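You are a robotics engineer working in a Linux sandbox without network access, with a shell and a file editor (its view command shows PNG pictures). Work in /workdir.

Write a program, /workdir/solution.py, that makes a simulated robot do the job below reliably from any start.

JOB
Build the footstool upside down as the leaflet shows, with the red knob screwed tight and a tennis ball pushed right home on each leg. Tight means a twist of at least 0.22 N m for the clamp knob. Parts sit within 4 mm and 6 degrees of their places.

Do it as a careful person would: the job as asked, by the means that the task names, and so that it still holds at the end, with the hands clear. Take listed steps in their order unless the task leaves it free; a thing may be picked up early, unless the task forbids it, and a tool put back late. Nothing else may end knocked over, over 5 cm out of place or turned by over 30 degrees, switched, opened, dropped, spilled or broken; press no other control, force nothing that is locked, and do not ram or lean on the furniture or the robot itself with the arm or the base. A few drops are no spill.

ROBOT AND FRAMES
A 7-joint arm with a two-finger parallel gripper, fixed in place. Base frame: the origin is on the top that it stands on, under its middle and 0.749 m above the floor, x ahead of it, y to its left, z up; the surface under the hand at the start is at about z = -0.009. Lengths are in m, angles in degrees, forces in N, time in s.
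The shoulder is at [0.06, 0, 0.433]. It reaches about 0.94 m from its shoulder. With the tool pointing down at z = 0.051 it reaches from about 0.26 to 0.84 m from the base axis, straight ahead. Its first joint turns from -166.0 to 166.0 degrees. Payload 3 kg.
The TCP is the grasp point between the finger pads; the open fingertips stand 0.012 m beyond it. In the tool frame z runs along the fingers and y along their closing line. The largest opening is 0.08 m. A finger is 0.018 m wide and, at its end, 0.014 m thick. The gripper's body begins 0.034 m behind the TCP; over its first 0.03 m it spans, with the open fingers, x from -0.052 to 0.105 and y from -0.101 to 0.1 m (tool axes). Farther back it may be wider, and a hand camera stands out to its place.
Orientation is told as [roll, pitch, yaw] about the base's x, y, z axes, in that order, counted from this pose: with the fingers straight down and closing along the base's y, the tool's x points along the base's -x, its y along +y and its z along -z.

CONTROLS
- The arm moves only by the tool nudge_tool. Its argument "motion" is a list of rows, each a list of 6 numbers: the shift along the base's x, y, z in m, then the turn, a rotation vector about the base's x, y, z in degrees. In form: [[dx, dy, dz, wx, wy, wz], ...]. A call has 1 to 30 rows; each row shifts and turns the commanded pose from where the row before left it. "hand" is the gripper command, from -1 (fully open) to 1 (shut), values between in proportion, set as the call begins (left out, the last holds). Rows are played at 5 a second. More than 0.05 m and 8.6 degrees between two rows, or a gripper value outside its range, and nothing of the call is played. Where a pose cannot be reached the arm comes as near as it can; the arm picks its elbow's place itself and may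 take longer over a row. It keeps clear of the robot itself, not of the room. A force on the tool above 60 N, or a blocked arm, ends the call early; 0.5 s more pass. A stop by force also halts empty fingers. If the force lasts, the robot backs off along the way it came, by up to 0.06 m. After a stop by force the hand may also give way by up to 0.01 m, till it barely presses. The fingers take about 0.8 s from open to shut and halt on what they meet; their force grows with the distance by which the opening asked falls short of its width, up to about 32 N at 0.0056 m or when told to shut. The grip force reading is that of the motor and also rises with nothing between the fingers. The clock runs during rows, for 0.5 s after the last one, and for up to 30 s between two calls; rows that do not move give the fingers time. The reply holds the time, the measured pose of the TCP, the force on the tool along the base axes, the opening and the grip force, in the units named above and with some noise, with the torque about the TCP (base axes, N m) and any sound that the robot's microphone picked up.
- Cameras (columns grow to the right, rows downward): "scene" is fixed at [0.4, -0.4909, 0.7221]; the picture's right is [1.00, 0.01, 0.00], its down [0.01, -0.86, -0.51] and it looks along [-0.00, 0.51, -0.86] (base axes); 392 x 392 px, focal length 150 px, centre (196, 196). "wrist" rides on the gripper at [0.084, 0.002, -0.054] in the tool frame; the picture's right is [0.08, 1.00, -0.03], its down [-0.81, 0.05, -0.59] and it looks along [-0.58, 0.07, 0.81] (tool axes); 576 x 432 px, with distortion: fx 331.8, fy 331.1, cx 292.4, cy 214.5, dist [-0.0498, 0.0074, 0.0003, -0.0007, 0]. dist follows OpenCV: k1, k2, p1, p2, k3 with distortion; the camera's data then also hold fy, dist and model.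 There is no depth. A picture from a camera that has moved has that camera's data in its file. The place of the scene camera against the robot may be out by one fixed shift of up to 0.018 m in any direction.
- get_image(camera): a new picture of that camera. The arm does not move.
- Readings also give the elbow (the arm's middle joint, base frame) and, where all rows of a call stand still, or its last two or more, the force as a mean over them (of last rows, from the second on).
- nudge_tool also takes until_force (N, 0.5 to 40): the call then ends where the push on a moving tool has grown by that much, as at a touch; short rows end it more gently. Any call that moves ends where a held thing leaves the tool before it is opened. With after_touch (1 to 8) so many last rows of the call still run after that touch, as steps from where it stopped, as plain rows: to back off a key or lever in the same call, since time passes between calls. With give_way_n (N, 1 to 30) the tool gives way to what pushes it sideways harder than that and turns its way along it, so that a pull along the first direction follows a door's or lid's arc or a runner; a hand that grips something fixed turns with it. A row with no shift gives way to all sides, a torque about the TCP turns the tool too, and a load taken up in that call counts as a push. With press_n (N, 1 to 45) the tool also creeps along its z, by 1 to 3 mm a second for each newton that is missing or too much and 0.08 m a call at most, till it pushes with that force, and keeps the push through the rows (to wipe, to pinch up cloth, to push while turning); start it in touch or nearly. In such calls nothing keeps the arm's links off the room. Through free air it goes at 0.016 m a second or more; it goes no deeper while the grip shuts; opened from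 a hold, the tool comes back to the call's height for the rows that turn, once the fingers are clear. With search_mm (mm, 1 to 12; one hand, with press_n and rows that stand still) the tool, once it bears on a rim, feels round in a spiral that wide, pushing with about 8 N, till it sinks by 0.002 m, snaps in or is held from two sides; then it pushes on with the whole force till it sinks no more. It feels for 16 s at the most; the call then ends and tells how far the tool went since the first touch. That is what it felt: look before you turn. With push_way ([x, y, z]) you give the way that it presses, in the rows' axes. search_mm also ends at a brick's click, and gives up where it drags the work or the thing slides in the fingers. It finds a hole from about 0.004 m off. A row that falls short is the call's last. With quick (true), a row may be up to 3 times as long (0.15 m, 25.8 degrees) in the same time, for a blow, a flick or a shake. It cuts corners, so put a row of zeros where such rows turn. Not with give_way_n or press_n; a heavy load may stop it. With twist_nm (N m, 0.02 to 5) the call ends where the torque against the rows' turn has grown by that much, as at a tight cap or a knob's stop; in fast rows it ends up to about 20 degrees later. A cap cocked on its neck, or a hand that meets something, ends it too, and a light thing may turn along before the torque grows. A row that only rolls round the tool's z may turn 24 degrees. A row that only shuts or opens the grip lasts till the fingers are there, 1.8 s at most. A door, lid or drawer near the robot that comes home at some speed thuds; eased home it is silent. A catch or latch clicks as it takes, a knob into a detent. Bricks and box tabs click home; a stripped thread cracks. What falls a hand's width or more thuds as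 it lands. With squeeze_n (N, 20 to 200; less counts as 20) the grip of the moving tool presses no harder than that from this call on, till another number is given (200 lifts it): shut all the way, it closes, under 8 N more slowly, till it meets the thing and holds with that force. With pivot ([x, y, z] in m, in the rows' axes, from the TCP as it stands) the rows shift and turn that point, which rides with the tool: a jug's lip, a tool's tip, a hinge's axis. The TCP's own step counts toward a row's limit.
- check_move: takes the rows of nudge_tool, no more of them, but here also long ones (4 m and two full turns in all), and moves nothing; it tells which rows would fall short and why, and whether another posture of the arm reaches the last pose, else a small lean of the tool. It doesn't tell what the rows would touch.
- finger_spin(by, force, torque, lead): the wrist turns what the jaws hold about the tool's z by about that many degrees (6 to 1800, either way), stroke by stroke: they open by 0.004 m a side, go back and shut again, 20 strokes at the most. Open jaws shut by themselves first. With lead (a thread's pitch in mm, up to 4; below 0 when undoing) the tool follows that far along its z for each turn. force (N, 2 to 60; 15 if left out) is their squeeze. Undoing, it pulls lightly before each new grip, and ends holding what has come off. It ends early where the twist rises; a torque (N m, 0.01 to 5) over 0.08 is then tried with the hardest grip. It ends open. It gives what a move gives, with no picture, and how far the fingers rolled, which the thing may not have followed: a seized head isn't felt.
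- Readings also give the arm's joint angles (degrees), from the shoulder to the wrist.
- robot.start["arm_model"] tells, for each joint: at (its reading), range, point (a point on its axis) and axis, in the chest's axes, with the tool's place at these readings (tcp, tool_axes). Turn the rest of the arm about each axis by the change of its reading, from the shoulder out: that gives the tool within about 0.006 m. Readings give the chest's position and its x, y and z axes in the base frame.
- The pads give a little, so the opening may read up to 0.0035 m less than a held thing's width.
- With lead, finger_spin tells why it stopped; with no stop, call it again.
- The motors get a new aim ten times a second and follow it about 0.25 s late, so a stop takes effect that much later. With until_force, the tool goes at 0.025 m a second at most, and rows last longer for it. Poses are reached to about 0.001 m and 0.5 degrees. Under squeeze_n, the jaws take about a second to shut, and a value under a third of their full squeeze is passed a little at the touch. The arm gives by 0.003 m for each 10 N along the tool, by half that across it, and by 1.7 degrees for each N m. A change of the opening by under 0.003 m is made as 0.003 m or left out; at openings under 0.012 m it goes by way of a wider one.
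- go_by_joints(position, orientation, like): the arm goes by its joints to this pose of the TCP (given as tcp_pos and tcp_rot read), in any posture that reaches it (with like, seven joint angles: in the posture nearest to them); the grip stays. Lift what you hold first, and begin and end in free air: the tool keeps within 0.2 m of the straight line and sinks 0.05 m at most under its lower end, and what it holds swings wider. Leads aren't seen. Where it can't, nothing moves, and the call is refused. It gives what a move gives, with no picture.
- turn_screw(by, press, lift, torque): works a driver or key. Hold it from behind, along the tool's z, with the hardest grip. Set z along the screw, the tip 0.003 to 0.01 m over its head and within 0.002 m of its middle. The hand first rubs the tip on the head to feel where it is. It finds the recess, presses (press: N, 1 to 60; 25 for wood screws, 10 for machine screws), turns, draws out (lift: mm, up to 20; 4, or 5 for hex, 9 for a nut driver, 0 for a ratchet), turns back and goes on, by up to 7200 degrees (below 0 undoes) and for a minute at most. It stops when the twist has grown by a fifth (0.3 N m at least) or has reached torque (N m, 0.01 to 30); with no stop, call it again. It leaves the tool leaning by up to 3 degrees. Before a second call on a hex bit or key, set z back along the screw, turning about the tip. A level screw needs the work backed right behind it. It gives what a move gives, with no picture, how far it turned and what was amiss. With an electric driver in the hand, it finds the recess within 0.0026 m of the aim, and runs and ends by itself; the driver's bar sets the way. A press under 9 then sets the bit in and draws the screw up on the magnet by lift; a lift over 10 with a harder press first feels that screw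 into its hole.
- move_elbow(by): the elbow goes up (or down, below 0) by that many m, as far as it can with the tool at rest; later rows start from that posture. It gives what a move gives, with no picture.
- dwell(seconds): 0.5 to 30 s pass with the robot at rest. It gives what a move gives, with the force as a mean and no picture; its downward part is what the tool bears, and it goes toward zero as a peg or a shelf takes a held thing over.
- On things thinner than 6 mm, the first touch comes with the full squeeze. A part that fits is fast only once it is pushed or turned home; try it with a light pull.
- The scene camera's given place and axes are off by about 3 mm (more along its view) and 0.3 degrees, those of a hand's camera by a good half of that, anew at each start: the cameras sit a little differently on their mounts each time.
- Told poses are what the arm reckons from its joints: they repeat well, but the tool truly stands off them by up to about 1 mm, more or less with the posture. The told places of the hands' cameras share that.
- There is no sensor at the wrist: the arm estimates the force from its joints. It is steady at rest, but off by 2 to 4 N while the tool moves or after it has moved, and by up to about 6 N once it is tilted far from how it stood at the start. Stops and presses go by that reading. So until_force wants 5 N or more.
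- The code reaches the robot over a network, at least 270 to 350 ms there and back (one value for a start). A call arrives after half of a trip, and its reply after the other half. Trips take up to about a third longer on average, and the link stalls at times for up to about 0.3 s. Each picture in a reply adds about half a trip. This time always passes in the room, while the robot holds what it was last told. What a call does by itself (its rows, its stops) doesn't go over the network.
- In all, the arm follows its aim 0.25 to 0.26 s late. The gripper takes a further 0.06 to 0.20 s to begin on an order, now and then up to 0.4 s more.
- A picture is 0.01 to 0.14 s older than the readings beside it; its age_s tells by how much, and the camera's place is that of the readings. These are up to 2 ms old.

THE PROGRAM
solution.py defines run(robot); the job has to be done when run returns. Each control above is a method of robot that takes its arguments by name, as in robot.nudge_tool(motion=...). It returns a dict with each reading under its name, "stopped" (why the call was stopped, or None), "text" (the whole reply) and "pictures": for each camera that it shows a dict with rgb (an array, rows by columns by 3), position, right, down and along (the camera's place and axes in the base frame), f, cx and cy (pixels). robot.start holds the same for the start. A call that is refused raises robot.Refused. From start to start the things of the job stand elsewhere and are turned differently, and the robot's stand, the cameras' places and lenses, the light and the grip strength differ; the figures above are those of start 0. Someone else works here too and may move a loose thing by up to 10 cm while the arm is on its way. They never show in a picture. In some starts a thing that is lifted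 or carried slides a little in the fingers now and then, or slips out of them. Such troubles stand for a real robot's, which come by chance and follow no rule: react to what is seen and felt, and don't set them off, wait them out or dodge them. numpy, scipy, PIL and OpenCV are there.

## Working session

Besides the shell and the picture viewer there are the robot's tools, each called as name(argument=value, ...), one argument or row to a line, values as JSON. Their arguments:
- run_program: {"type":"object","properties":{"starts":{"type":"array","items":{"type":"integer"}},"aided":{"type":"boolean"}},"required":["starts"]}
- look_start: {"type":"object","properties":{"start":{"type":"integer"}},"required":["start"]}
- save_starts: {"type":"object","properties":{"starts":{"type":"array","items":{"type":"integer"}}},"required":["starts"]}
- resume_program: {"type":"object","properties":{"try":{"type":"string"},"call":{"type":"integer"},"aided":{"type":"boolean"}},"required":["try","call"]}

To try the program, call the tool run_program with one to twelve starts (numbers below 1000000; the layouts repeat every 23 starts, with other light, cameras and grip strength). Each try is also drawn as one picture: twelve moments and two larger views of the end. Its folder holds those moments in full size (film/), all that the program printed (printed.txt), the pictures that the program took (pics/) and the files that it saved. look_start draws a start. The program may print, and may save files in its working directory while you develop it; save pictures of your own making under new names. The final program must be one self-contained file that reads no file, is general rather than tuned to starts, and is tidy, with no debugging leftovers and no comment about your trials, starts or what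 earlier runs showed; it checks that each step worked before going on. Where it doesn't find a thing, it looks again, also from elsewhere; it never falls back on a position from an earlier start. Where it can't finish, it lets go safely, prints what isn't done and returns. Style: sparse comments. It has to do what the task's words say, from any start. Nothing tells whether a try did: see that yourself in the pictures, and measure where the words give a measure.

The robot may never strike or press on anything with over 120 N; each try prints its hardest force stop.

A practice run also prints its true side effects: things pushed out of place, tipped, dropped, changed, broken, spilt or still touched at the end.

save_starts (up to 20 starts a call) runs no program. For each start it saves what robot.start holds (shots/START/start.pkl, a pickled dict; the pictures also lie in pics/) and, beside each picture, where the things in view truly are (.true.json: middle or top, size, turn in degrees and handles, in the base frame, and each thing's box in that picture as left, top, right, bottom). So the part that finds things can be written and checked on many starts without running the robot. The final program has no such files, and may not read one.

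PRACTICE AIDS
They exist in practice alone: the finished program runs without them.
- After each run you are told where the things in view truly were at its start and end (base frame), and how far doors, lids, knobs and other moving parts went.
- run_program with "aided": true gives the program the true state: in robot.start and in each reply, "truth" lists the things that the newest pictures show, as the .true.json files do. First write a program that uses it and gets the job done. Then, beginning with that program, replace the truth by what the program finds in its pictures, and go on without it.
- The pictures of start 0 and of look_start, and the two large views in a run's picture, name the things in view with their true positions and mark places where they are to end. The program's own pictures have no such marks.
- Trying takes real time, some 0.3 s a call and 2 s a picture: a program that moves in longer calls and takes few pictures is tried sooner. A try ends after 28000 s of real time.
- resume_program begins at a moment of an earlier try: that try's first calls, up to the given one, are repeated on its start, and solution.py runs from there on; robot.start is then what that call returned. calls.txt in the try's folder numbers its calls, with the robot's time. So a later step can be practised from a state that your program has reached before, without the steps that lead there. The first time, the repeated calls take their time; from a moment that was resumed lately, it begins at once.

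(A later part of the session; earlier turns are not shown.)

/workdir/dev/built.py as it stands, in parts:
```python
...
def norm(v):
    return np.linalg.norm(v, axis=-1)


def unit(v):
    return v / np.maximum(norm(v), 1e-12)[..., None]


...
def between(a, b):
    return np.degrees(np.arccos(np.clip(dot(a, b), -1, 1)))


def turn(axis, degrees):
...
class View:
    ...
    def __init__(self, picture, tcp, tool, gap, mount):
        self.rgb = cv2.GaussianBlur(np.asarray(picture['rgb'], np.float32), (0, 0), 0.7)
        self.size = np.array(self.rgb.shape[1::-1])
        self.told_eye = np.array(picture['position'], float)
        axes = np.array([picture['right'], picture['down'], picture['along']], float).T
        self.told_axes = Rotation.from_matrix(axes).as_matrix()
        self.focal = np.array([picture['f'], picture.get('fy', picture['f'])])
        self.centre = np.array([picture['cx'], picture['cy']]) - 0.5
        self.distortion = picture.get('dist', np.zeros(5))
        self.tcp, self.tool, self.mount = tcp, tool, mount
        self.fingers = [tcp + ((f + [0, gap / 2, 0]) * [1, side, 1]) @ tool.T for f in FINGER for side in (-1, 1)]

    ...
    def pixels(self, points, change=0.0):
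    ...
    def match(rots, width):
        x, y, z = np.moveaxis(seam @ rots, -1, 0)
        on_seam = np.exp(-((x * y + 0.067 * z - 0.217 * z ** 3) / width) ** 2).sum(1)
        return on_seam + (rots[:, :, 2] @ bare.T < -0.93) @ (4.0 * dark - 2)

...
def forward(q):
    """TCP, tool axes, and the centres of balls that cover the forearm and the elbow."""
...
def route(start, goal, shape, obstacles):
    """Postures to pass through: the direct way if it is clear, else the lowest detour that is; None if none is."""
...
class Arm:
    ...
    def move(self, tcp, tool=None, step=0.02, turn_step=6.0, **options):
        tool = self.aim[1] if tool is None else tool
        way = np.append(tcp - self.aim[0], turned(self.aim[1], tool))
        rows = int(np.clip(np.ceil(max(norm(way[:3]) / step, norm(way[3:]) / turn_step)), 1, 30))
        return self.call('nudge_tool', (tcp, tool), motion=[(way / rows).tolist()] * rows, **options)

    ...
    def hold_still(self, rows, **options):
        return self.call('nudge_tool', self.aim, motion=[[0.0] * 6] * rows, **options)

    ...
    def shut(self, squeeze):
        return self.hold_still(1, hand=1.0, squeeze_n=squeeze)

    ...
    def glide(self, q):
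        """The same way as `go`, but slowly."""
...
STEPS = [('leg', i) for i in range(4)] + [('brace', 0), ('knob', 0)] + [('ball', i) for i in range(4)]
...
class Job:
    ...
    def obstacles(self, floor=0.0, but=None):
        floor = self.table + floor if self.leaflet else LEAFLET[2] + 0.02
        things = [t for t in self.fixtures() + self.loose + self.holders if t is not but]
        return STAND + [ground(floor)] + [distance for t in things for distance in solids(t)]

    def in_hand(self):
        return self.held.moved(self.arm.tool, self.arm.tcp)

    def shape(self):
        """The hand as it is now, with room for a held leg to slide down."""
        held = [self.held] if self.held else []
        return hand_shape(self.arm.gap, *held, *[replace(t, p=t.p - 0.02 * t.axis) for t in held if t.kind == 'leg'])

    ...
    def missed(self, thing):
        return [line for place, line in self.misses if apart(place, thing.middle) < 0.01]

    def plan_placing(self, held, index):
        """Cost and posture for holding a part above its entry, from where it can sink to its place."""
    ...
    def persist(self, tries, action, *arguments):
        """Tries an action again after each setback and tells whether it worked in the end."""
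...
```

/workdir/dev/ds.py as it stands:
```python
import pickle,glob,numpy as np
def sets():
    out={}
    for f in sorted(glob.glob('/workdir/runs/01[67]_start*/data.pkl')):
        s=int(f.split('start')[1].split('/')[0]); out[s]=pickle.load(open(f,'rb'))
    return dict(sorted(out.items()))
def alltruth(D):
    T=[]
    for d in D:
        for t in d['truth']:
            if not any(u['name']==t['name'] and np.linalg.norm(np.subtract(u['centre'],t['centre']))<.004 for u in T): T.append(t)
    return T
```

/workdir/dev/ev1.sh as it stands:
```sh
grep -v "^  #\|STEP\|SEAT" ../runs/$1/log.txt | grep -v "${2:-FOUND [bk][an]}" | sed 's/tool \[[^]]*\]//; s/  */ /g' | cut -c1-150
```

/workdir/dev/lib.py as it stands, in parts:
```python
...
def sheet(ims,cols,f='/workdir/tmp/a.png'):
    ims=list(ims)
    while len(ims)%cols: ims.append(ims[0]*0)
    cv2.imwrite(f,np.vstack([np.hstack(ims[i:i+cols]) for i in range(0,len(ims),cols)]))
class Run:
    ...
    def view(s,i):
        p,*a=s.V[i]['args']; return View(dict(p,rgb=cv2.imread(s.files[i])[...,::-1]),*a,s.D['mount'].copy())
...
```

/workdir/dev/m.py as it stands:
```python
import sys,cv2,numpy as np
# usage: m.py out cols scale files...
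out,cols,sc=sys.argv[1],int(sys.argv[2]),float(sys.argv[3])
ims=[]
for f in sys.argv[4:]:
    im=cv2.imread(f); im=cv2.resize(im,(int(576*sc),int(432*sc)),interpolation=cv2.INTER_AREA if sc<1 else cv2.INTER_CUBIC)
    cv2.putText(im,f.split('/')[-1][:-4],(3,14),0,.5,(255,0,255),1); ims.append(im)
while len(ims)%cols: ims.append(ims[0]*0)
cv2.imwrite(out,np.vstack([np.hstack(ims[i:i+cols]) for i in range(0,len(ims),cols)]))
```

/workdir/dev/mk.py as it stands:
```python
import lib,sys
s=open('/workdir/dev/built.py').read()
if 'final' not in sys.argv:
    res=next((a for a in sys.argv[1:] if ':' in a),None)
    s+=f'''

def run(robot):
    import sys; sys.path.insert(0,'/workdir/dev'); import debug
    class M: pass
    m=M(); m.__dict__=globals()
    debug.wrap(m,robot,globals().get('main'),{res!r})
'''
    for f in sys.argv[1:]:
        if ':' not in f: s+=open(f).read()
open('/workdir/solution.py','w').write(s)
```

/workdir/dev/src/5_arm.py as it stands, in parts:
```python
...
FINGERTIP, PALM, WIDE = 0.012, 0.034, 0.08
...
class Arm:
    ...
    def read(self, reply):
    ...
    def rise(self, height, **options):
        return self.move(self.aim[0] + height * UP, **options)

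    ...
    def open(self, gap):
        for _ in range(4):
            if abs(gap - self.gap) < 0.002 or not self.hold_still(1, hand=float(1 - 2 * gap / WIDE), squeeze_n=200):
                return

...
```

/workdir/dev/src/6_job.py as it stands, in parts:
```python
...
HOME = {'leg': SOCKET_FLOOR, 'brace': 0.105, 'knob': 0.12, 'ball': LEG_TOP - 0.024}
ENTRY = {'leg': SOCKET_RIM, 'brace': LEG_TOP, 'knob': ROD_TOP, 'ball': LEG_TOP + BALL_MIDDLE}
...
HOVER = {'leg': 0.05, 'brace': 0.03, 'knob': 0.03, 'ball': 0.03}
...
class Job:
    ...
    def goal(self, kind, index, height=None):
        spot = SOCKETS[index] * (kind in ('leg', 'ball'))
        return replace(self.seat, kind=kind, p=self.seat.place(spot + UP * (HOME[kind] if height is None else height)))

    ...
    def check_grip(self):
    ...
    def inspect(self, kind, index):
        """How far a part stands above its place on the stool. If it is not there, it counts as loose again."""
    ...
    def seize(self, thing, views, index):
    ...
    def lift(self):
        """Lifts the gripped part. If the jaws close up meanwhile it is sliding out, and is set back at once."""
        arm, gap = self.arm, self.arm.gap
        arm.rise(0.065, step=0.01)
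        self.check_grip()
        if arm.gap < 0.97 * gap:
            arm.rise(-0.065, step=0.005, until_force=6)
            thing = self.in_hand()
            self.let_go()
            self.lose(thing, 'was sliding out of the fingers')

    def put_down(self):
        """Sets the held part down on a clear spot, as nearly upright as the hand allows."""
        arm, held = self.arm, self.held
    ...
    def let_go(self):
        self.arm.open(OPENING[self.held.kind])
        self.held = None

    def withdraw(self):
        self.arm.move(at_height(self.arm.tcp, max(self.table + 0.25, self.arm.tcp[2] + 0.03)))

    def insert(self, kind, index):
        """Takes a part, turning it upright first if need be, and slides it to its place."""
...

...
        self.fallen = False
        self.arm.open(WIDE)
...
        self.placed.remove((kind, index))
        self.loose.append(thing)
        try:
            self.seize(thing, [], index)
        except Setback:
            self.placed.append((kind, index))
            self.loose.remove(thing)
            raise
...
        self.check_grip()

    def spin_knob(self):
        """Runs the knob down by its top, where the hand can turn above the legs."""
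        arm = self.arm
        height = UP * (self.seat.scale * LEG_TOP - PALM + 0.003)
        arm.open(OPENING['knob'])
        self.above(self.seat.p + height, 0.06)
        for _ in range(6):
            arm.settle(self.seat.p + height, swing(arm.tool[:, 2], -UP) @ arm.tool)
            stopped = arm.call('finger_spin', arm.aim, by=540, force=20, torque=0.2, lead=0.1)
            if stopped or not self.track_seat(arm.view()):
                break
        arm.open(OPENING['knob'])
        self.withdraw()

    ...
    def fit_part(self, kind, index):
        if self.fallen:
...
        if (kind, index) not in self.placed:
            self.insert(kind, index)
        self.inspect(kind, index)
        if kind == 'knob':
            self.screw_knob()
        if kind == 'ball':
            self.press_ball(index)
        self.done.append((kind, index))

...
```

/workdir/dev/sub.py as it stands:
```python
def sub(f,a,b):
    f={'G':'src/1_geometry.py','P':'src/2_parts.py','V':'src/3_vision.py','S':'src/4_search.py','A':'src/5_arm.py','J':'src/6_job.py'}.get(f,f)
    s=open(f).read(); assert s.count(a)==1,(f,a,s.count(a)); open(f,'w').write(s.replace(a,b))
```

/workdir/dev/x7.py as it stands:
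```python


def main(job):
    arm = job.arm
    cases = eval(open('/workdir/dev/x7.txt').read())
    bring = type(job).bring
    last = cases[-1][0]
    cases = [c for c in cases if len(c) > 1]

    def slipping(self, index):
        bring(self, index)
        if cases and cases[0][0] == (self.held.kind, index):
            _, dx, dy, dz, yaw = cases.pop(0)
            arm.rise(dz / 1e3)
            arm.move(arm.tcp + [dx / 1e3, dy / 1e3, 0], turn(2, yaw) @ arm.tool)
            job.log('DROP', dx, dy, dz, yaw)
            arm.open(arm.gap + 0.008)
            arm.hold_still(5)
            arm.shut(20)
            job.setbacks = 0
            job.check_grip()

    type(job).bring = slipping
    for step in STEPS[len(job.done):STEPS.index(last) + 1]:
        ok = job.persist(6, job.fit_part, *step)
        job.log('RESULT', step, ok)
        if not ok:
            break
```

```bash
cd /workdir/dev && grep -n "\[1, 1, 0\]" src/5_arm.py; python3 - <<'E'
from sub import sub
s=open('src/6_job.py').read()
a=s.index('    def reseat('); b=s.index('    def spin_knob(')
s=s[:a]+'''    def take_off(self, kind, index):
        """A part that fell into its place may have jammed, so it is taken off to be fitted properly."""
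        self.fallen = False
        self.arm.open(WIDE)
        thing = self.goal(kind, index, HOME[kind] + max(self.inspect(kind, index), 0))
        self.placed.remove((kind, index))
        self.loose.append(thing)
        try:
            self.seize(thing, [], index)
        except Setback:
            self.placed.append((kind, index))
            self.loose.remove(thing)
            raise
        self.arm.rise(ENTRY[kind] + HOVER[kind] - HOME[kind], step=0.005)
        self.check_grip()

'''+s[b:]
open('src/6_job.py','w').write(s)
sub('J','''    def leave(self, index):
        self.placed.append((self.held.kind, index))
        self.let_go()
        self.withdraw()

''','')
sub('J','''                return self.leave(index)
''','''                self.let_go()
                self.placed.append((kind, index))
                self.withdraw()
                return
''')
sub('J','''        if (kind, index) not in self.placed:
            self.insert(kind, index)
        elif self.fallen:
            self.reseat(kind, index)
''','''        if self.fallen:
            self.take_off(kind, index)
        if (kind, index) not in self.placed:
            self.insert(kind, index)
''')
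E
grep "STEP" ../runs/045_start234/log.txt | head -5
echo "[(('leg',2),0,0,0,0),(('leg',3),20,10,20,0),(('leg',3),-30,20,40,0),(('brace',0),0,0,20,0),(('knob',0),6,3,10,0),(('ball',0),0,0,0,0),(('ball',1),-20,-20,20,0)]" > x7.txt; sed -i 's/job.persist(4,/job.persist(6,/' x7.py; python3 mk.py x7.py 045_start234:$(grep "STEP leg 2" ../runs/045_start234/log.txt | sed 's/.*#\([0-9]*\).*/\1/')
```

```text
11:    return unit((p - SHOULDER) * [1, 1, 0])
STEP leg 0 at #41 cpu 44
STEP leg 1 at #61 cpu 48
STEP leg 2 at #85 cpu 52
STEP leg 3 at #105 cpu 56
STEP brace 0 at #126 cpu 59
```

resume_program(
  try="045_start234",
  call=85,
  aided=true,
)

```text
start 234: the program ran to its end; ended at 476 s after 114 calls; force stops 0; side effects: none; picture: runs/056_start234/film.png
truly, at the start (base frame, m): footstool leg middle [0.793, 0.375, 0.077], turned 35.0 degrees; footstool leg middle [0.349, -0.132, 0.077], turned -17.0 degrees; footstool leg middle [0.752, 0.321, 0.077], turned 29.0 degrees; footstool leg middle [0.3, -0.209, 0.077], turned -82.0 degrees; cross brace middle [0.268, -0.062, 0.008], turned -50.0 degrees; tennis ball middle [0.716, 0.409, 0.03], turned 18.0 degrees; tennis ball middle [0.658, 0.332, 0.03], turned 48.0 degrees; tennis ball middle [0.673, 0.477, 0.03], turned 135.0 degrees; tennis ball middle [0.581, 0.39, 0.03], turned -147.0 degrees; clamp knob middle [0.402, -0.106, 0.012], turned 82.0 degrees
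truly, at the end (base frame, m): footstool leg middle [0.7, 0.196, 0.015], turned 113.0 degrees; footstool leg middle [0.53, 0.241, 0.097], turned 83.0 degrees; footstool leg middle [0.484, 0.07, 0.097], turned 26.0 degrees; footstool leg middle [0.421, 0.179, 0.097], turned -12.0 degrees; cross brace middle [0.268, -0.062, 0.008], turned -50.0 degrees; tennis ball middle [0.716, 0.409, 0.03], turned 18.0 degrees; tennis ball middle [0.658, 0.332, 0.03], turned 48.0 degrees; tennis ball middle [0.673, 0.477, 0.03], turned 135.0 degrees; tennis ball middle [0.581, 0.39, 0.03], turned -147.0 degrees; clamp knob middle [0.402, -0.106, 0.012], turned 82.0 degrees; footstool leaflet middle [0.885, 0.229, 0.124], turned -129.0 degrees; footstool seat middle [0.507, 0.156, 0.063], turned -150.0 degrees; tennis ball tray middle [0.675, 0.379, 0.011], turned -127.0 degrees
```

```bash
cd /workdir/dev && ./ev1.sh 056_start234 "FOUND [bk]"; ls ../runs/056_start234/pics/*wrist.png | tail -2 | xargs python3 m.py /workdir/tmp/a.png 2 0.8
```

```text
 FOUND leg [793.1 374.7 -2.2] s0.91 err [ 0.1 -0.3 -1.8] tilt 0.0/0 yaw 0.0/35.0
 FOUND leg [752.4 320.6 -2.2] s0.88 err [ 0.4 -0.4 -1.9] tilt 0.0/0 yaw 0.0/29.0
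 GOT leg [752.4 320.6 -2.2] s0.88 err [ 0.4 -0.4 -66.9] tilt 0.0/0 yaw 0.0/29.0 rel pitch 0 [ -0.1 0. 128.9]
 HELD leg [484.7 69.8 98.6] s0.97 err [ 0.6 -0.4 -2.1] tilt 0.2/0 yaw 0.1/28.0 rel [ -0.1 0. 128.9]
DROP 0 0 0 0
PRINT Setback: the leg slipped out of the fingers above its place.
 INSPECT leg 2 -0.7
 HELD leg [484.9 70.8 97.6] s0.97 err [ 0.7 -0.5 -2. ] tilt 0.3/0 yaw 30.2/26.0 rel [ -0.6 0. 128.1]
 LETGO leg [485.1 70.4 17.3] s0.97 err [-0.1 0.1 -2.3] tilt 0.3/0 yaw 30.2/26.0
 INSPECT leg 2 -0.4
RESULT ('leg', 2) True
 FOUND leg [793.2 374.5 -1.9] s0.98 err [ 0.2 -0.5 -1.6] tilt 0.0/0 yaw 0.0/35.0
 GOT leg [793.2 374.5 -1.9] s0.98 err [ 1.2 -0.5 -67.6] tilt 0.0/0 yaw 0.0/35.0 rel pitch 10 [-23.1 0. 126.8]
 HELD leg [593.1 133.8 98.1] s0.95 err [-0.1 -0.3 -2.5] tilt 0.1/0 yaw -9.8/25.0 rel [-23.1 0. 126.8]
DROP 20 10 20 0
PRINT Setback: the leg slipped out of the fingers above its place.
PRINT Setback: the leg is not in its place.
 FOUND leg [645.2 141.9 7.4] s0.93 err [ 0.3 -0.2 -1.4] tilt 85.4/85 yaw -40.9/113.0
 FOUND leg [645. 141.8 7.5] s0.93 err [ 0.2 -0.3 -1.4] tilt 85.5/85 yaw -40.0/113.0
PRINT Setback: the leg cannot be gripped where it is.
 FOUND leg [645.2 141.6 7.7] s0.97 err [ 0.3 -0.3 -1.5] tilt 85.8/85 yaw -41.3/113.0
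 FOUND leg [645. 141.6 7. ] s0.95 err [ 0.1 -0.4 -1.9] tilt 85.5/85 yaw -42.7/113.0
PRINT Setback: the leg cannot be gripped where it is.
 FOUND leg [645.2 141.4 6.6] s0.95 err [ 0.2 -0.6 -2.2] tilt 85.3/85 yaw -40.2/113.0
 FOUND leg [645.2 141.4 7.1] s0.94 err [ 0.2 -0.5 -1.9] tilt 85.5/85 yaw -40.6/113.0
PRINT Setback: the leg cannot be gripped where it is.
 FOUND leg [644.9 141.7 7.2] s0.94 err [ 0.1 -0.5 -1.6] tilt 85.4/85 yaw -39.2/113.0
 FOUND leg [644.9 141.6 7.3] s0.94 err [ 0. -0.5 -1.6] tilt 85.5/85 yaw -40.2/113.0
PRINT Setback: the leg cannot be gripped where it is.
RESULT ('leg', 3) False
END [('leg', 0), ('leg', 1), ('leg', 2)]
```

View /workdir/tmp/a.png

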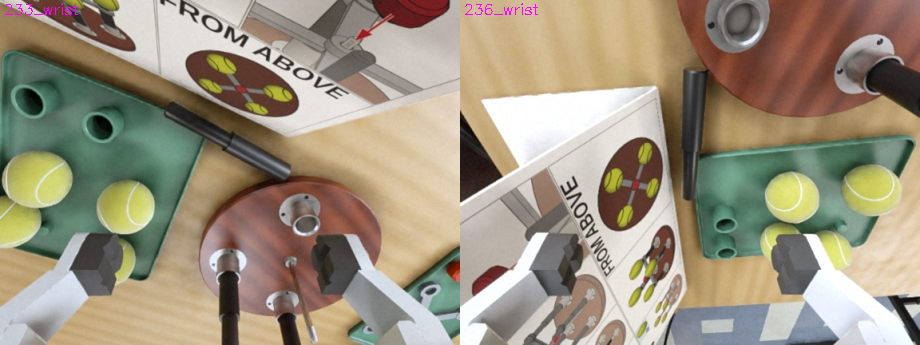

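```bash
cd /workdir/dev; cat > x3.py <<'E'


def main(job):
    arm = job.arm
    rng = np.random.default_rng(int(abs(arm.tcp[0]) * 1e6))
    todo = [s for s in STEPS if s[0] != 'ball' or s[1] % 2 == 0]
    bring = type(job).bring

    def slipping(self, index):
        step = (job.held.kind, index)
        if step in todo:
            todo.remove(step)
            q = job.plan_placing(job.held, index)[1]
            stops = [arm.q] + route(arm.q, q, job.shape(), job.obstacles(0.015))
            run = np.append(0, np.cumsum(norm(np.diff(forward(np.array(stops))[0], axis=0))))
            share = max(rng.uniform(-0.4, 0.999), 0.001)
            f = np.interp(share * run[-1], run, np.arange(len(stops)))
            for s in stops[1:int(f) + 1]:
                arm.glide(s)
            arm.glide(stops[int(f)] + (f % 1) * (stops[int(f) + 1] - stops[int(f)]))
            job.log('DROP', step, round(share, 2), job.in_hand().middle * 1e3)
            arm.move(arm.tcp + [*rng.uniform(-0.012, 0.012, 2), 0.01], turn(1, rng.uniform(-4, 4)) @ arm.tool, step=0.005, hand=float(1 - 2 * min(arm.gap + 0.008, WIDE) / WIDE))
            arm.hold_still(5)
            arm.shut(20)
            job.check_grip()
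        bring(job, index)

    type(job).bring = slipping
    job.persist(3, job.survey)
    job.persist(2, job.make_room)
    for step in STEPS:
        ok = job.persist(5, job.fit_part, *step)
        job.log('RESULT', step, ok)
        if not ok:
            job.persist(2, job.stand_clear)
            job.loose = [t for t in job.loose if not job.missed(t)]
            if step[0] == 'brace':
                break
            if not (step[0] == 'leg' and job.persist(3, job.fit_part, *step)):
                if step[0] == 'leg':
                    break
                job.done.append(step)
E
python3 mk.py x3.py
```

```text
(no output)
```

run_program(
  starts=[231,38,246,247,248,249,250,251],
  aided=true,
)

```text
start 231: the program ran to its end; ended at 1474 s after 612 calls; force stops 0; side effects: none; picture: runs/057_start231/film.png
truly, at the start (base frame, m): footstool leg middle [0.415, 0.46, 0.081], turned -80.0 degrees; footstool leg middle [0.343, -0.223, 0.081], turned -151.0 degrees; footstool leg middle [0.415, 0.39, 0.081], turned 158.0 degrees; footstool leg middle [0.342, -0.293, 0.081], turned -135.0 degrees; cross brace middle [0.223, -0.21, 0.009], turned 93.0 degrees; tennis ball middle [0.33, 0.44, 0.032], turned 114.0 degrees; tennis ball middle [0.33, 0.341, 0.032], turned 152.0 degrees; tennis ball middle [0.23, 0.44, 0.032], turned 132.0 degrees; tennis ball middle [0.23, 0.341, 0.032], turned 83.0 degrees; clamp knob middle [0.426, -0.181, 0.009], turned 150.0 degrees; footstool leaflet middle [0.569, 0.393, 0.125], turned -93.0 degrees; tennis ball tray middle [0.315, 0.39, 0.012], turned -90.0 degrees; footstool seat middle [0.314, 0.12, 0.066], turned -108.0 degrees
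truly, at the end (base frame, m): footstool leg middle [0.388, 0.054, 0.101], turned -79.0 degrees; footstool leg middle [0.306, 0.218, 0.101], turned -39.0 degrees; footstool leg middle [0.443, 0.385, 0.019], turned 160.0 degrees; footstool leg middle [0.265, 0.095, 0.101], turned -64.0 degrees; cross brace middle [0.223, -0.21, 0.009], turned 93.0 degrees; tennis ball middle [0.33, 0.44, 0.032], turned 114.0 degrees; tennis ball middle [0.33, 0.341, 0.032], turned 152.0 degrees; tennis ball middle [0.23, 0.44, 0.032], turned 132.0 degrees; tennis ball middle [0.23, 0.341, 0.032], turned 83.0 degrees; clamp knob middle [0.426, -0.181, 0.009], turned 150.0 degrees

start 38: the program ran to its end; ended at 746 s after 313 calls; force stops 0; side effects: none; picture: runs/057_start38/film.png
truly, at the start (base frame, m): footstool leg middle [0.624, 0.096, 0.081], turned -76.0 degrees; footstool leg middle [0.165, -0.416, 0.081], turned 30.0 degrees; footstool leg middle [0.578, 0.043, 0.081], turned -1.0 degrees; footstool leg middle [0.11, -0.46, 0.081], turned -173.0 degrees; cross brace middle [0.064, -0.308, 0.009], turned 132.0 degrees; tennis ball middle [0.548, 0.137, 0.032], turned -170.0 degrees; tennis ball middle [0.481, 0.063, 0.032], turned 143.0 degrees; tennis ball middle [0.473, 0.204, 0.032], turned 118.0 degrees; tennis ball middle [0.406, 0.129, 0.032], turned 121.0 degrees; tennis ball tray middle [0.503, 0.11, 0.011], turned -132.0 degrees; footstool leaflet middle [0.686, -0.067, 0.123], turned -135.0 degrees; footstool seat middle [0.315, -0.117, 0.065], turned -136.0 degrees
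truly, at the end (base frame, m): footstool leg middle [0.36, -0.145, 0.048], turned -71.0 degrees; footstool leg middle [0.35, -0.042, 0.101], turned 124.0 degrees; footstool leg middle [0.347, -0.225, 0.101], turned -78.0 degrees; footstool leg middle [0.403, -0.222, 0.033], turned -115.0 degrees; cross brace middle [0.064, -0.308, 0.009], turned 132.0 degrees; tennis ball middle [0.547, 0.137, 0.032], turned -170.0 degrees; tennis ball middle [0.481, 0.063, 0.032], turned 143.0 degrees; tennis ball middle [0.473, 0.204, 0.032], turned 118.0 degrees; tennis ball middle [0.406, 0.129, 0.032], turned 121.0 degrees; footstool seat middle [0.348, -0.133, 0.065], turned -136.0 degrees; brace tray middle [0.103, -0.338, 0.011], turned -141.0 degrees

start 246: the program ran to its end; ended at 621 s after 245 calls; force stops 0; side effects: none; picture: runs/057_start246/film.png
truly, at the start (base frame, m): footstool leg middle [0.749, -0.047, 0.076], turned -103.0 degrees; footstool leg middle [0.412, 0.588, 0.076], turned -90.0 degrees; footstool leg middle [0.695, 0.03, 0.076], turned -71.0 degrees; footstool leg middle [0.4, 0.655, 0.076], turned -35.0 degrees; cross brace middle [0.542, 0.604, 0.007], turned -178.0 degrees; tennis ball middle [0.81, 0.011, 0.029], turned 92.0 degrees; tennis ball middle [0.761, 0.094, 0.029], turned -36.0 degrees; tennis ball middle [0.9, -0.032, 0.026], turned -176.0 degrees; tennis ball middle [0.844, 0.143, 0.029], turned -179.0 degrees; clamp knob middle [0.409, 0.528, 0.01], turned 94.0 degrees; footstool leaflet middle [0.6, -0.088, 0.122], turned 121.0 degrees
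truly, at the end (base frame, m): footstool leg middle [0.849, -0.2, 0.008], turned 90.0 degrees; footstool leg middle [0.694, 0.35, 0.096], turned -124.0 degrees; footstool leg middle [0.813, 0.136, 0.015], turned 8.0 degrees; footstool leg middle [0.57, 0.337, 0.096], turned -29.0 degrees; cross brace middle [0.543, 0.604, 0.007], turned -178.0 degrees; tennis ball middle [0.81, 0.011, 0.029], turned 92.0 degrees; tennis ball middle [0.761, 0.094, 0.029], turned -36.0 degrees; tennis ball middle [0.9, -0.033, 0.026], turned -175.0 degrees; tennis ball middle [0.853, 0.145, 0.032], turned 178.0 degrees; clamp knob middle [0.409, 0.528, 0.01], turned 94.0 degrees; tennis ball tray middle [0.798, 0.059, 0.009], turned 120.0 degrees; footstool seat middle [0.639, 0.281, 0.061], turned 96.0 degrees; footstool leaflet middle [0.596, -0.09, 0.122], turned 120.0 degrees

start 247: the program ran to its end; ended at 818 s after 334 calls; force stops 0; side effects: none; picture: runs/057_start247/film.png
truly, at the start (base frame, m): footstool leg middle [0.625, 0.354, 0.072], turned -125.0 degrees; footstool leg middle [0.016, 0.685, 0.072], turned -32.0 degrees; footstool leg middle [0.568, 0.388, 0.072], turned -32.0 degrees; footstool leg middle [-0.032, 0.73, 0.072], turned 95.0 degrees; cross brace middle [0.098, 0.771, 0.004], turned -40.0 degrees; tennis ball middle [0.65, 0.432, 0.026], turned 143.0 degrees; tennis ball middle [0.569, 0.481, 0.026], turned -92.0 degrees; tennis ball middle [0.698, 0.513, 0.026], turned -68.0 degrees; tennis ball middle [0.617, 0.562, 0.026], turned 147.0 degrees; clamp knob middle [0.047, 0.638, 0.008], turned -45.0 degrees; footstool leaflet middle [0.491, 0.255, 0.119], turned 148.0 degrees
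truly, at the end (base frame, m): footstool leg middle [0.37, 0.697, 0.091], turned -60.0 degrees; footstool leg middle [0.268, 0.628, 0.091], turned -158.0 degrees; footstool leg middle [0.424, 1.009, 0.005], turned -69.0 degrees; footstool leg middle [0.337, 0.411, 0.005], turned 146.0 degrees; cross brace middle [0.099, 0.773, 0.004], turned -39.0 degrees; tennis ball middle [0.65, 0.432, 0.026], turned 143.0 degrees; tennis ball middle [0.569, 0.481, 0.026], turned -92.0 degrees; tennis ball middle [0.698, 0.513, 0.026], turned -68.0 degrees; tennis ball middle [0.618, 0.561, 0.026], turned 145.0 degrees; clamp knob middle [0.05, 0.639, 0.008], turned -44.0 degrees; footstool seat middle [0.353, 0.611, 0.058], turned 124.0 degrees; footstool leaflet middle [0.491, 0.255, 0.119], turned 148.0 degrees; brace tray middle [0.082, 0.756, 0.007], turned 138.0 degrees

start 248: the program ran to its end; ended at 1880 s after 756 calls; force stops 0; side effects: none; picture: runs/057_start248/film.png
truly, at the start (base frame, m): footstool leg middle [0.82, 0.249, 0.074], turned -25.0 degrees; footstool leg middle [0.348, -0.242, 0.074], turned 33.0 degrees; footstool leg middle [0.772, 0.199, 0.074], turned 104.0 degrees; footstool leg middle [0.289, -0.277, 0.074], turned -3.0 degrees; cross brace middle [0.289, -0.126, 0.003], turned 25.0 degrees; tennis ball middle [0.746, 0.293, 0.026], turned -143.0 degrees; tennis ball middle [0.677, 0.222, 0.026], turned 127.0 degrees; tennis ball middle [0.675, 0.362, 0.026], turned 2.0 degrees; tennis ball middle [0.607, 0.291, 0.026], turned 151.0 degrees; tennis ball tray middle [0.701, 0.268, 0.005], turned -134.0 degrees; footstool seat middle [0.5, 0.048, 0.059], turned 172.0 degrees
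truly, at the end (base frame, m): footstool leg middle [0.571, 0.101, 0.093], turned -51.0 degrees; footstool leg middle [0.423, -0.003, 0.093], turned 55.0 degrees; footstool leg middle [0.549, -0.025, 0.094], turned 44.0 degrees; footstool leg middle [0.445, 0.123, 0.093], turned -4.0 degrees; cross brace middle [0.497, 0.049, 0.106], turned 171.0 degrees; tennis ball middle [0.571, 0.101, 0.147], turned -93.0 degrees; tennis ball middle [0.423, -0.003, 0.147], turned 77.0 degrees; tennis ball middle [0.549, -0.025, 0.148], turned -72.0 degrees; tennis ball middle [0.445, 0.123, 0.147], turned 66.0 degrees; clamp knob middle [0.497, 0.049, 0.125], turned -97.0 degrees; footstool seat middle [0.497, 0.049, 0.059], turned 170.0 degrees; tennis ball tray middle [0.701, 0.268, 0.005], turned -134.0 degrees; footstool leaflet middle [0.886, 0.109, 0.114], turned -134.0 degrees

start 249: the program ran to its end; ended at 1974 s after 803 calls; force stops 0; side effects: none; picture: runs/057_start249/film.png
truly, at the start (base frame, m): footstool leg middle [0.786, 0.407, 0.072], turned -28.0 degrees; footstool leg middle [0.372, -0.121, 0.072], turned -172.0 degrees; footstool leg middle [0.748, 0.352, 0.072], turned 101.0 degrees; footstool leg middle [0.324, -0.168, 0.072], turned -68.0 degrees; cross brace middle [0.279, -0.025, 0.003], turned 44.0 degrees; tennis ball middle [0.708, 0.438, 0.025], turned -23.0 degrees; tennis ball middle [0.653, 0.359, 0.025], turned -150.0 degrees; tennis ball middle [0.629, 0.492, 0.025], turned -118.0 degrees; tennis ball middle [0.574, 0.413, 0.025], turned -148.0 degrees; clamp knob middle [0.423, -0.095, 0.007], turned -172.0 degrees
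truly, at the end (base frame, m): footstool leg middle [0.481, 0.082, 0.092], turned -58.0 degrees; footstool leg middle [0.419, 0.19, 0.092], turned -89.0 degrees; footstool leg middle [0.752, 0.267, 0.004], turned 143.0 degrees; footstool leg middle [0.527, 0.252, 0.092], turned 44.0 degrees; cross brace middle [0.278, -0.025, 0.003], turned 43.0 degrees; tennis ball middle [0.708, 0.438, 0.025], turned -23.0 degrees; tennis ball middle [0.653, 0.359, 0.025], turned -150.0 degrees; tennis ball middle [0.629, 0.492, 0.025], turned -118.0 degrees; tennis ball middle [0.574, 0.413, 0.025], turned -148.0 degrees; clamp knob middle [0.422, -0.096, 0.007], turned -172.0 degrees; footstool leaflet middle [0.889, 0.258, 0.119], turned -124.0 degrees; tennis ball tray middle [0.668, 0.407, 0.006], turned -125.0 degrees; footstool seat middle [0.504, 0.167, 0.057], turned -150.0 degrees

start 250: the program ran to its end; ended at 1371 s after 536 calls; force stops 0; side effects: none; picture: runs/057_start250/film.png
truly, at the start (base frame, m): footstool leg middle [0.32, 0.534, 0.079], turned -68.0 degrees; footstool leg middle [0.42, -0.128, 0.079], turned 115.0 degrees; footstool leg middle [0.331, 0.467, 0.079], turned -86.0 degrees; footstool leg middle [0.438, -0.195, 0.079], turned -127.0 degrees; cross brace middle [0.299, -0.175, 0.008], turned -159.0 degrees; tennis ball middle [0.24, 0.502, 0.03], turned -150.0 degrees; tennis ball middle [0.256, 0.405, 0.03], turned 34.0 degrees; tennis ball middle [0.143, 0.486, 0.03], turned 1.0 degrees; tennis ball middle [0.159, 0.389, 0.03], turned 80.0 degrees; clamp knob middle [0.4, -0.052, 0.011], turned 63.0 degrees; tennis ball tray middle [0.234, 0.451, 0.01], turned -81.0 degrees
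truly, at the end (base frame, m): footstool leg middle [0.389, 0.427, 0.008], turned 11.0 degrees; footstool leg middle [0.272, 0.27, 0.098], turned -102.0 degrees; footstool leg middle [0.368, 0.117, 0.098], turned -126.0 degrees; footstool leg middle [0.243, 0.146, 0.098], turned -66.0 degrees; cross brace middle [0.299, -0.175, 0.008], turned -159.0 degrees; tennis ball middle [0.24, 0.502, 0.03], turned -150.0 degrees; tennis ball middle [0.256, 0.405, 0.03], turned 34.0 degrees; tennis ball middle [0.143, 0.486, 0.03], turned 1.0 degrees; tennis ball middle [0.158, 0.389, 0.03], turned 80.0 degrees; clamp knob middle [0.4, -0.052, 0.011], turned 63.0 degrees

start 251: the program ran to its end; ended at 1594 s after 617 calls; force stops 0; side effects: none; picture: runs/057_start251/film.png
truly, at the start (base frame, m): footstool leg middle [0.721, 0.225, 0.074], turned -82.0 degrees; footstool leg middle [0.211, 0.556, 0.074], turned -174.0 degrees; footstool leg middle [0.673, 0.273, 0.074], turned -25.0 degrees; footstool leg middle [0.147, 0.578, 0.074], turned -128.0 degrees; cross brace middle [0.26, 0.661, 0.004], turned -23.0 degrees; tennis ball middle [0.766, 0.297, 0.026], turned -84.0 degrees; tennis ball middle [0.697, 0.366, 0.026], turned 19.0 degrees; tennis ball middle [0.835, 0.367, 0.026], turned 47.0 degrees; tennis ball middle [0.766, 0.435, 0.026], turned 102.0 degrees; clamp knob middle [0.267, 0.522, 0.007], turned 143.0 degrees; brace tray middle [0.244, 0.648, 0.006], turned 161.0 degrees
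truly, at the end (base frame, m): footstool leg middle [0.575, 0.443, 0.094], turned -41.0 degrees; footstool leg middle [0.572, 0.569, 0.094], turned 115.0 degrees; cross brace middle [0.51, 0.504, 0.106], turned -89.0 degrees; tennis ball middle [0.572, 0.569, 0.147], turned -33.0 degrees; tennis ball middle [0.897, 0.606, 0.023], turned -177.0 degrees; tennis ball middle [0.449, 0.44, 0.147], turned -57.0 degrees; tennis ball middle [0.446, 0.567, 0.147], turned 142.0 degrees; clamp knob middle [0.51, 0.504, 0.125], turned -175.0 degrees; tennis ball tray middle [0.722, 0.331, 0.006], turned 137.0 degrees; footstool seat middle [0.51, 0.505, 0.059], turned -179.0 degrees; footstool leaflet middle [0.589, 0.139, 0.115], turned 141.0 degrees
```

```bash
cd /workdir/dev; cat > ev2.py <<'E'
import sys,glob,re
for f in sorted(glob.glob(f'/workdir/runs/{sys.argv[1]}_*/log.txt')):
    out=[]; n=0; last=None
    for l in open(f):
        m=re.match(r'  #(\d+)',l)
        if m: n=int(m.group(1)); continue
        if l.startswith('DROP'): s='\n   D'+re.sub(r"[(),']",'',l[4:].split('[')[0]).rstrip()
        elif l.startswith('PRINT'):
            s=l[6:].strip().replace('Setback: ','').replace('the ','').rstrip('.')
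            if 'slipped' in s and out and out[-1].startswith('\n'): continue
            s=re.sub('^(leg|brace|knob|ball) ','',s)[:22]
            if s==last: out[-1]+='+'; continue
            last=s; out.append(f'{s}#{n}'); continue
        elif l.startswith('PUTDOWN'): s='put'
        elif l.startswith('RESULT'): s='OK' if 'True' in l else 'FAIL'
        else: continue
        last=None; out.append(s)
    print(f.split('/')[-2],' | '.join(out))
E
python3 ev2.py 057
```

```text
057_start231 was sliding out of fin#68 | 
   D leg 0 0.0 | OK | 
   D leg 1 0.81 | OK | 
   D leg 2 0.28 | is nowhere to be seen#214 | OK | is nowhere to be seen#286++++ | FAIL | is nowhere to be seen#520++
057_start246 
   D leg 0 0.56 | cannot be gripped wher#67 | OK | 
   D leg 1 0.01 | cannot be gripped wher#123 | OK | cannot be gripped wher#156++++ | FAIL | cannot be gripped wher#222++
057_start247 
   D leg 0 0.65 | is nowhere to be seen#93 | OK | 
   D leg 1 0.05 | OK | 
   D leg 2 0.83 | is not in its place#207 | cannot be gripped wher#223 | is nowhere to be seen#259 | cannot be gripped wher#279 | FAIL | cannot be gripped wher#301++
057_start248 
   D leg 0 0.31 | OK | slipped out of fingers#127 | 
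   D leg 1 0.0 | is not in its place#242 | OK | 
   D leg 2 0.05 | OK | 
   D leg 3 0.0 | OK | 
   D brace 0 0.61 | OK | 
   D knob 0 0.76 | is not in its place#442 | put | put | OK | 
   D ball 0 0.01 | OK | OK | 
   D ball 2 0.14 | OK | OK
057_start249 
   D leg 0 0.0 | OK | 
   D leg 1 0.0 | OK | 
   D leg 2 0.55 | is nowhere to be seen#191+++ | FAIL | is nowhere to be seen#474++++ | FAIL | is nowhere to be seen#711++
057_start250 
   D leg 0 0.83 | OK | 
   D leg 1 0.0 | OK | 
   D leg 2 0.96 | OK | 
   D leg 3 0.04 | is nowhere to be seen#220+++ | FAIL | there is no clear way#423 | is nowhere to be seen#486+
057_start251 
   D leg 0 0.94 | OK | 
   D leg 1 0.22 | OK | 
   D leg 2 0.0 | OK | 
   D leg 3 0.0 | OK | 
   D brace 0 0.0 | OK | 
   D knob 0 0.0 | OK | 
   D ball 0 0.46 | cannot be gripped wher#389 | OK | OK | cannot be gripped wher#468 | 
   D ball 2 0.34 | put | OK | cannot be gripped wher#568++++ | FAIL
057_start38 
   D leg 0 0.75 | OK | 
   D leg 1 0.9 | fingers missed leg#132 | OK | 
   D leg 2 0.13 | OK | 
   D leg 3 0.99 | is not in its place#197+ | cannot be gripped wher#265+ | FAIL | cannot be gripped wher#290++
```

```bash
cd /workdir/dev && cat > t35.py <<'E'
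from lib import *
C=[('057_start231',[.443,.385,.019]),('057_start246',[.849,-.2,.008]),('057_start246',[.813,.136,.015]),('057_start247',[.337,.411,.005]),('057_start247',[.424,1.009,.005]),('057_start249',[.752,.267,.004]),('057_start250',[.389,.427,.008]),('057_start38',[.38,-.18,.04]),('057_start251',[.897,.606,.023])]
ims=[]
for name,c in C:
    r=Run(name); c=np.array(c); sc=[]
    for i,v in enumerate(r.V):
        p=v['args'][0]; d=c-np.array(p['position'])
        there=any(norm(np.array(t['centre'])-c)<.06 for t in v['truth'] if 'leg' in t['name'] and t['tilt']>30 or 'ball' in t['name'] and '251' in name)
        sc.append(norm(d)+between(unit(d),np.array(p['along']))/100+(not there)-i*1e-3)
    i=int(np.argmin(sc)); v=r.view(i); im=cv2.imread(r.files[i]); uv=v.pixels(c)
    im=cv2.resize(cv2.getRectSubPix(im,(300,300),tuple(uv)),(360,360)); cv2.putText(im,f'{name[9:]}:{r.V[i]["n"]}',(2,14),0,.5,(255,0,255)); ims.append(im)
sheet(ims,3)
E
python3 t35.py
```

```text
(no output)
```

View /workdir/tmp/a.png

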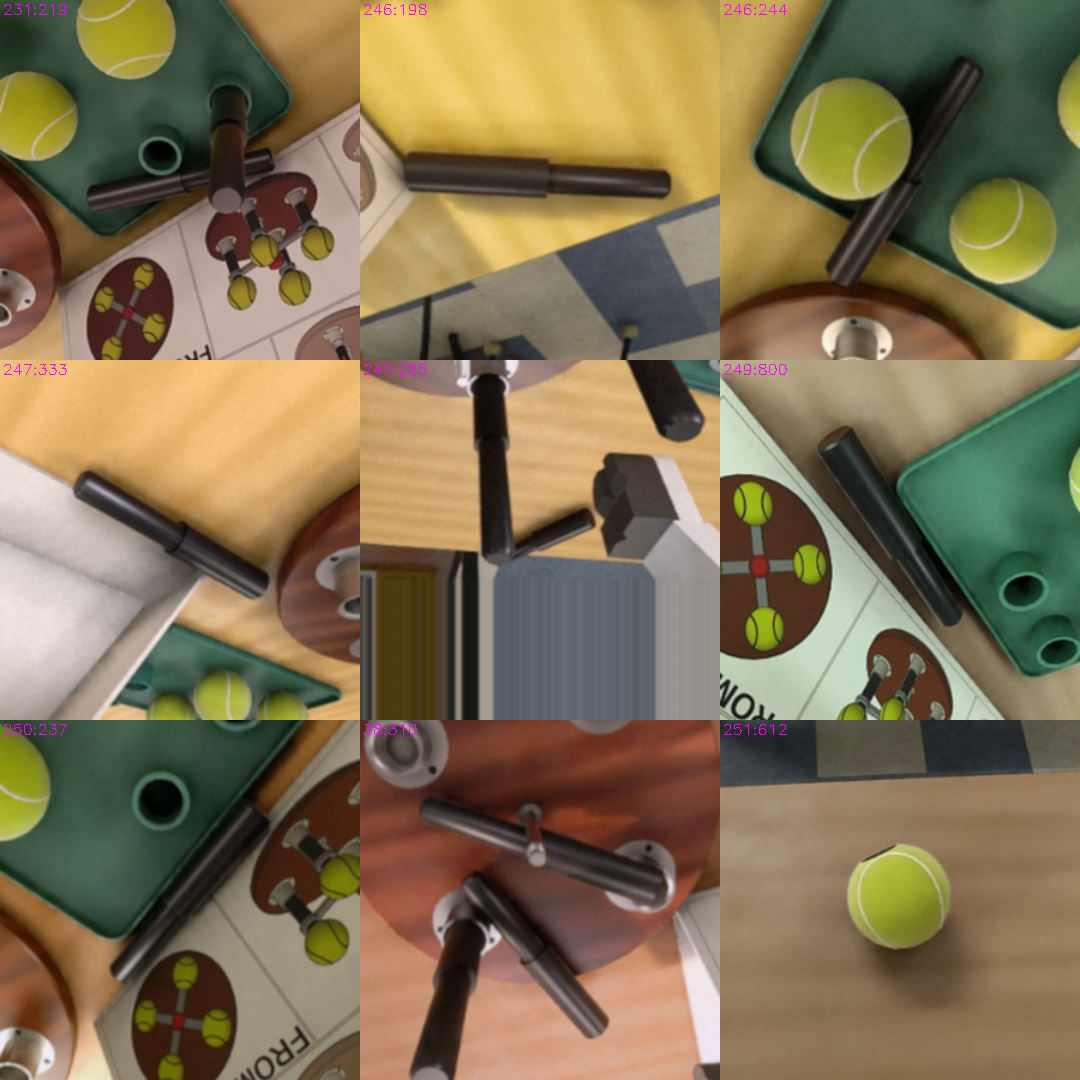

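```bash
cd /workdir/dev && ./ev1.sh 057_start38 "FOUND [bk]\|CAL" | sed -n '8,60p' | sed 's/yaw.*rel/rel/; s/ yaw.*//' | cut -c1-120
```

```text
 FOUND leg [575.8 43.1 3. ] s0.85 err [-2.2 0.1 1.5] tilt 0.0/0
 FOUND leg [ 165.5 -416. 2.9] s0.77 err [0.5 0. 1.4] tilt 0.0/0
 FOUND leg [ 110. -459.1 4. ] s0.94 err [-0. 0.9 2.5] tilt 0.0/0
 FOUND leg [ 164.3 -415.9 3.5] s0.87 err [-0.7 0.1 2. ] tilt 0.0/0
 GOT leg [ 164.3 -415.9 3.5] s0.87 err [ -0.7 0.1 -63. ] tilt 0.0/0 rel pitch 10 [-23.3 -0. 130.2]
DROP ('leg', 0) 0.75 [ 408. -108.7 226.2]
PRINT Setback: the leg slipped out of the fingers.
 FOUND leg [622.5 94.1 4. ] s0.87 err [-1.5 -1.9 2.5] tilt 0.0/0
 FOUND leg [ 407.6 -107.8 22.3] s0.86 err [-1.4 0.2 0.8] tilt 0.0/0
 FOUND leg [576.2 42.1 3.6] s0.66 err [-1.8 -0.9 2.1] tilt 0.0/0
 FOUND leg [ 408.4 -107.8 22.2] s0.78 err [-0.6 0.2 0.7] tilt 0.0/0
 GOT leg [ 408.4 -107.8 22.2] s0.78 err [ -0.6 0.2 -64.3] tilt 0.0/0 rel pitch -10 [ 24. -0. 129.5]
 HELD leg [348.8 -41.6 105.7] s0.83 err [-0.4 0.1 2.2] tilt 0.2/0 rel [ 24. -0. 129.5]
 LETGO leg [349.1 -41.6 23.3] s0.83 err [-1. 0.1 1.8] tilt 0.2/0
 INSPECT leg 0 -0.2
RESULT ('leg', 0) True
 FOUND leg [ 109.8 -459.3 3.9] s0.92 err [-0.2 0.7 2.4] tilt 0.0/0
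 GOT leg [ 109.8 -459.3 3.9] s0.92 err [ -0.2 0.7 -63.6] tilt 0.0/0 rel pitch 30 [-67.9 -0. 114.2]
DROP ('leg', 1) 0.9 [ 261.5 -168.2 188. ]
PRINT Setback: the leg slipped out of the fingers above its place.
 INSPECT leg 1 -0.4
PRINT Setback: the fingers missed the leg.
 INSPECT leg 1 2.0
RESULT ('leg', 1) True
 FOUND leg [622.8 94.6 3.3] s0.91 err [-1.2 -1.4 1.8] tilt 0.0/0
 FOUND leg [576.7 42.4 4.1] s0.85 err [-1.3 -0.6 2.6] tilt 0.0/0
 GOT leg [576.7 42.4 4.1] s0.85 err [ -0.3 -1.6 -62.4] tilt 0.0/0 rel pitch 0 [ -1.1 -0. 131.9]
DROP ('leg', 2) 0.13 [560.2 -6.2 159.6]
PRINT Setback: the leg slipped out of the fingers.
 FOUND leg [622.7 94.3 3.3] s0.95 err [-1.3 -1.7 1.8] tilt 0.0/0
 FOUND leg [556.6 -6.4 3.4] s0.88 err [-1.4 -1.4 1.9] tilt 0.0/0
 GOT leg [556.6 -6.4 3.4] s0.88 err [ -0.4 -1.4 -63.1] tilt 0.0/0 rel pitch 0 [ 0.5 0. 131.8]
 HELD leg [ 346.2 -224.2 106. ] s0.79 err [-0.9 -0.3 1.5] tilt 0.1/0 rel [ 0.5 0. 131.8]
 LETGO leg [ 346.1 -225.3 23.3] s0.79 err [-1. -0.4 1.8] tilt 0.1/0
 INSPECT leg 2 -0.7
RESULT ('leg', 2) True
 FOUND leg [623.1 94.6 3.4] s0.89 err [-0.9 -1.4 1.9] tilt 0.0/0
 GOT leg [623.1 94.6 3.4] s0.89 err [ -0.9 -1.4 -63.1] tilt 0.0/0 rel pitch 0 [ -0.3 0. 131.5]
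DROP ('leg', 3) 0.99 [ 440.7 -133.6 185.4]
PRINT Setback: the leg slipped out of the fingers above its place.
PRINT Setback: the leg is not in its place.
 FOUND leg [ 258.9 -167.8 20.9] s0.81 err [-2.1 0.2 -0.6] tilt 0.0/0
 FOUND leg [ 260.2 -168.2 23.5] s0.89 err [-0.8 -0.2 2. ] tilt 0.0/0
 GOT leg [ 260.2 -168.2 23.5] s0.89 err [ -0.8 -0.2 -63. ] tilt 0.0/0 rel pitch 20 [-45.8 -0. 123.2]
 HELD leg [ 439.2 -135.3 106.1] s0.84 err [ 0.2 -0.3 1.6] tilt 0.1/0 rel [-45.8 -0. 123.2]
 STUCK leg [ 439.6 -136. 52.9] s0.84 err [-10.1 3.3 1.4] tilt 0.3/10
 STUCK leg [ 440.3 -135.1 53.2] s0.84 err [-10.9 3.7 1.7] tilt 0.2/10
 LETGO leg [ 443.8 -138.4 22.3] s0.84 err [-12.3 4.3 0.8] tilt 0.5/13
PRINT Setback: the leg is not in its place.
 FOUND leg [ 434.8 -129.4 66.9] s0.90 err [-1.1 -0.3 1.1] tilt 102.9/103
 FOUND leg [ 434.8 -129.3 67.1] s0.88 err [-1. -0.2 1. ] tilt 103.1/103
PRINT Setback: the leg cannot be gripped where it is.
 FOUND leg [ 435. -130.1 68.7] s0.96 err [-0.8 -0.7 2.3] tilt 103.4/103
```

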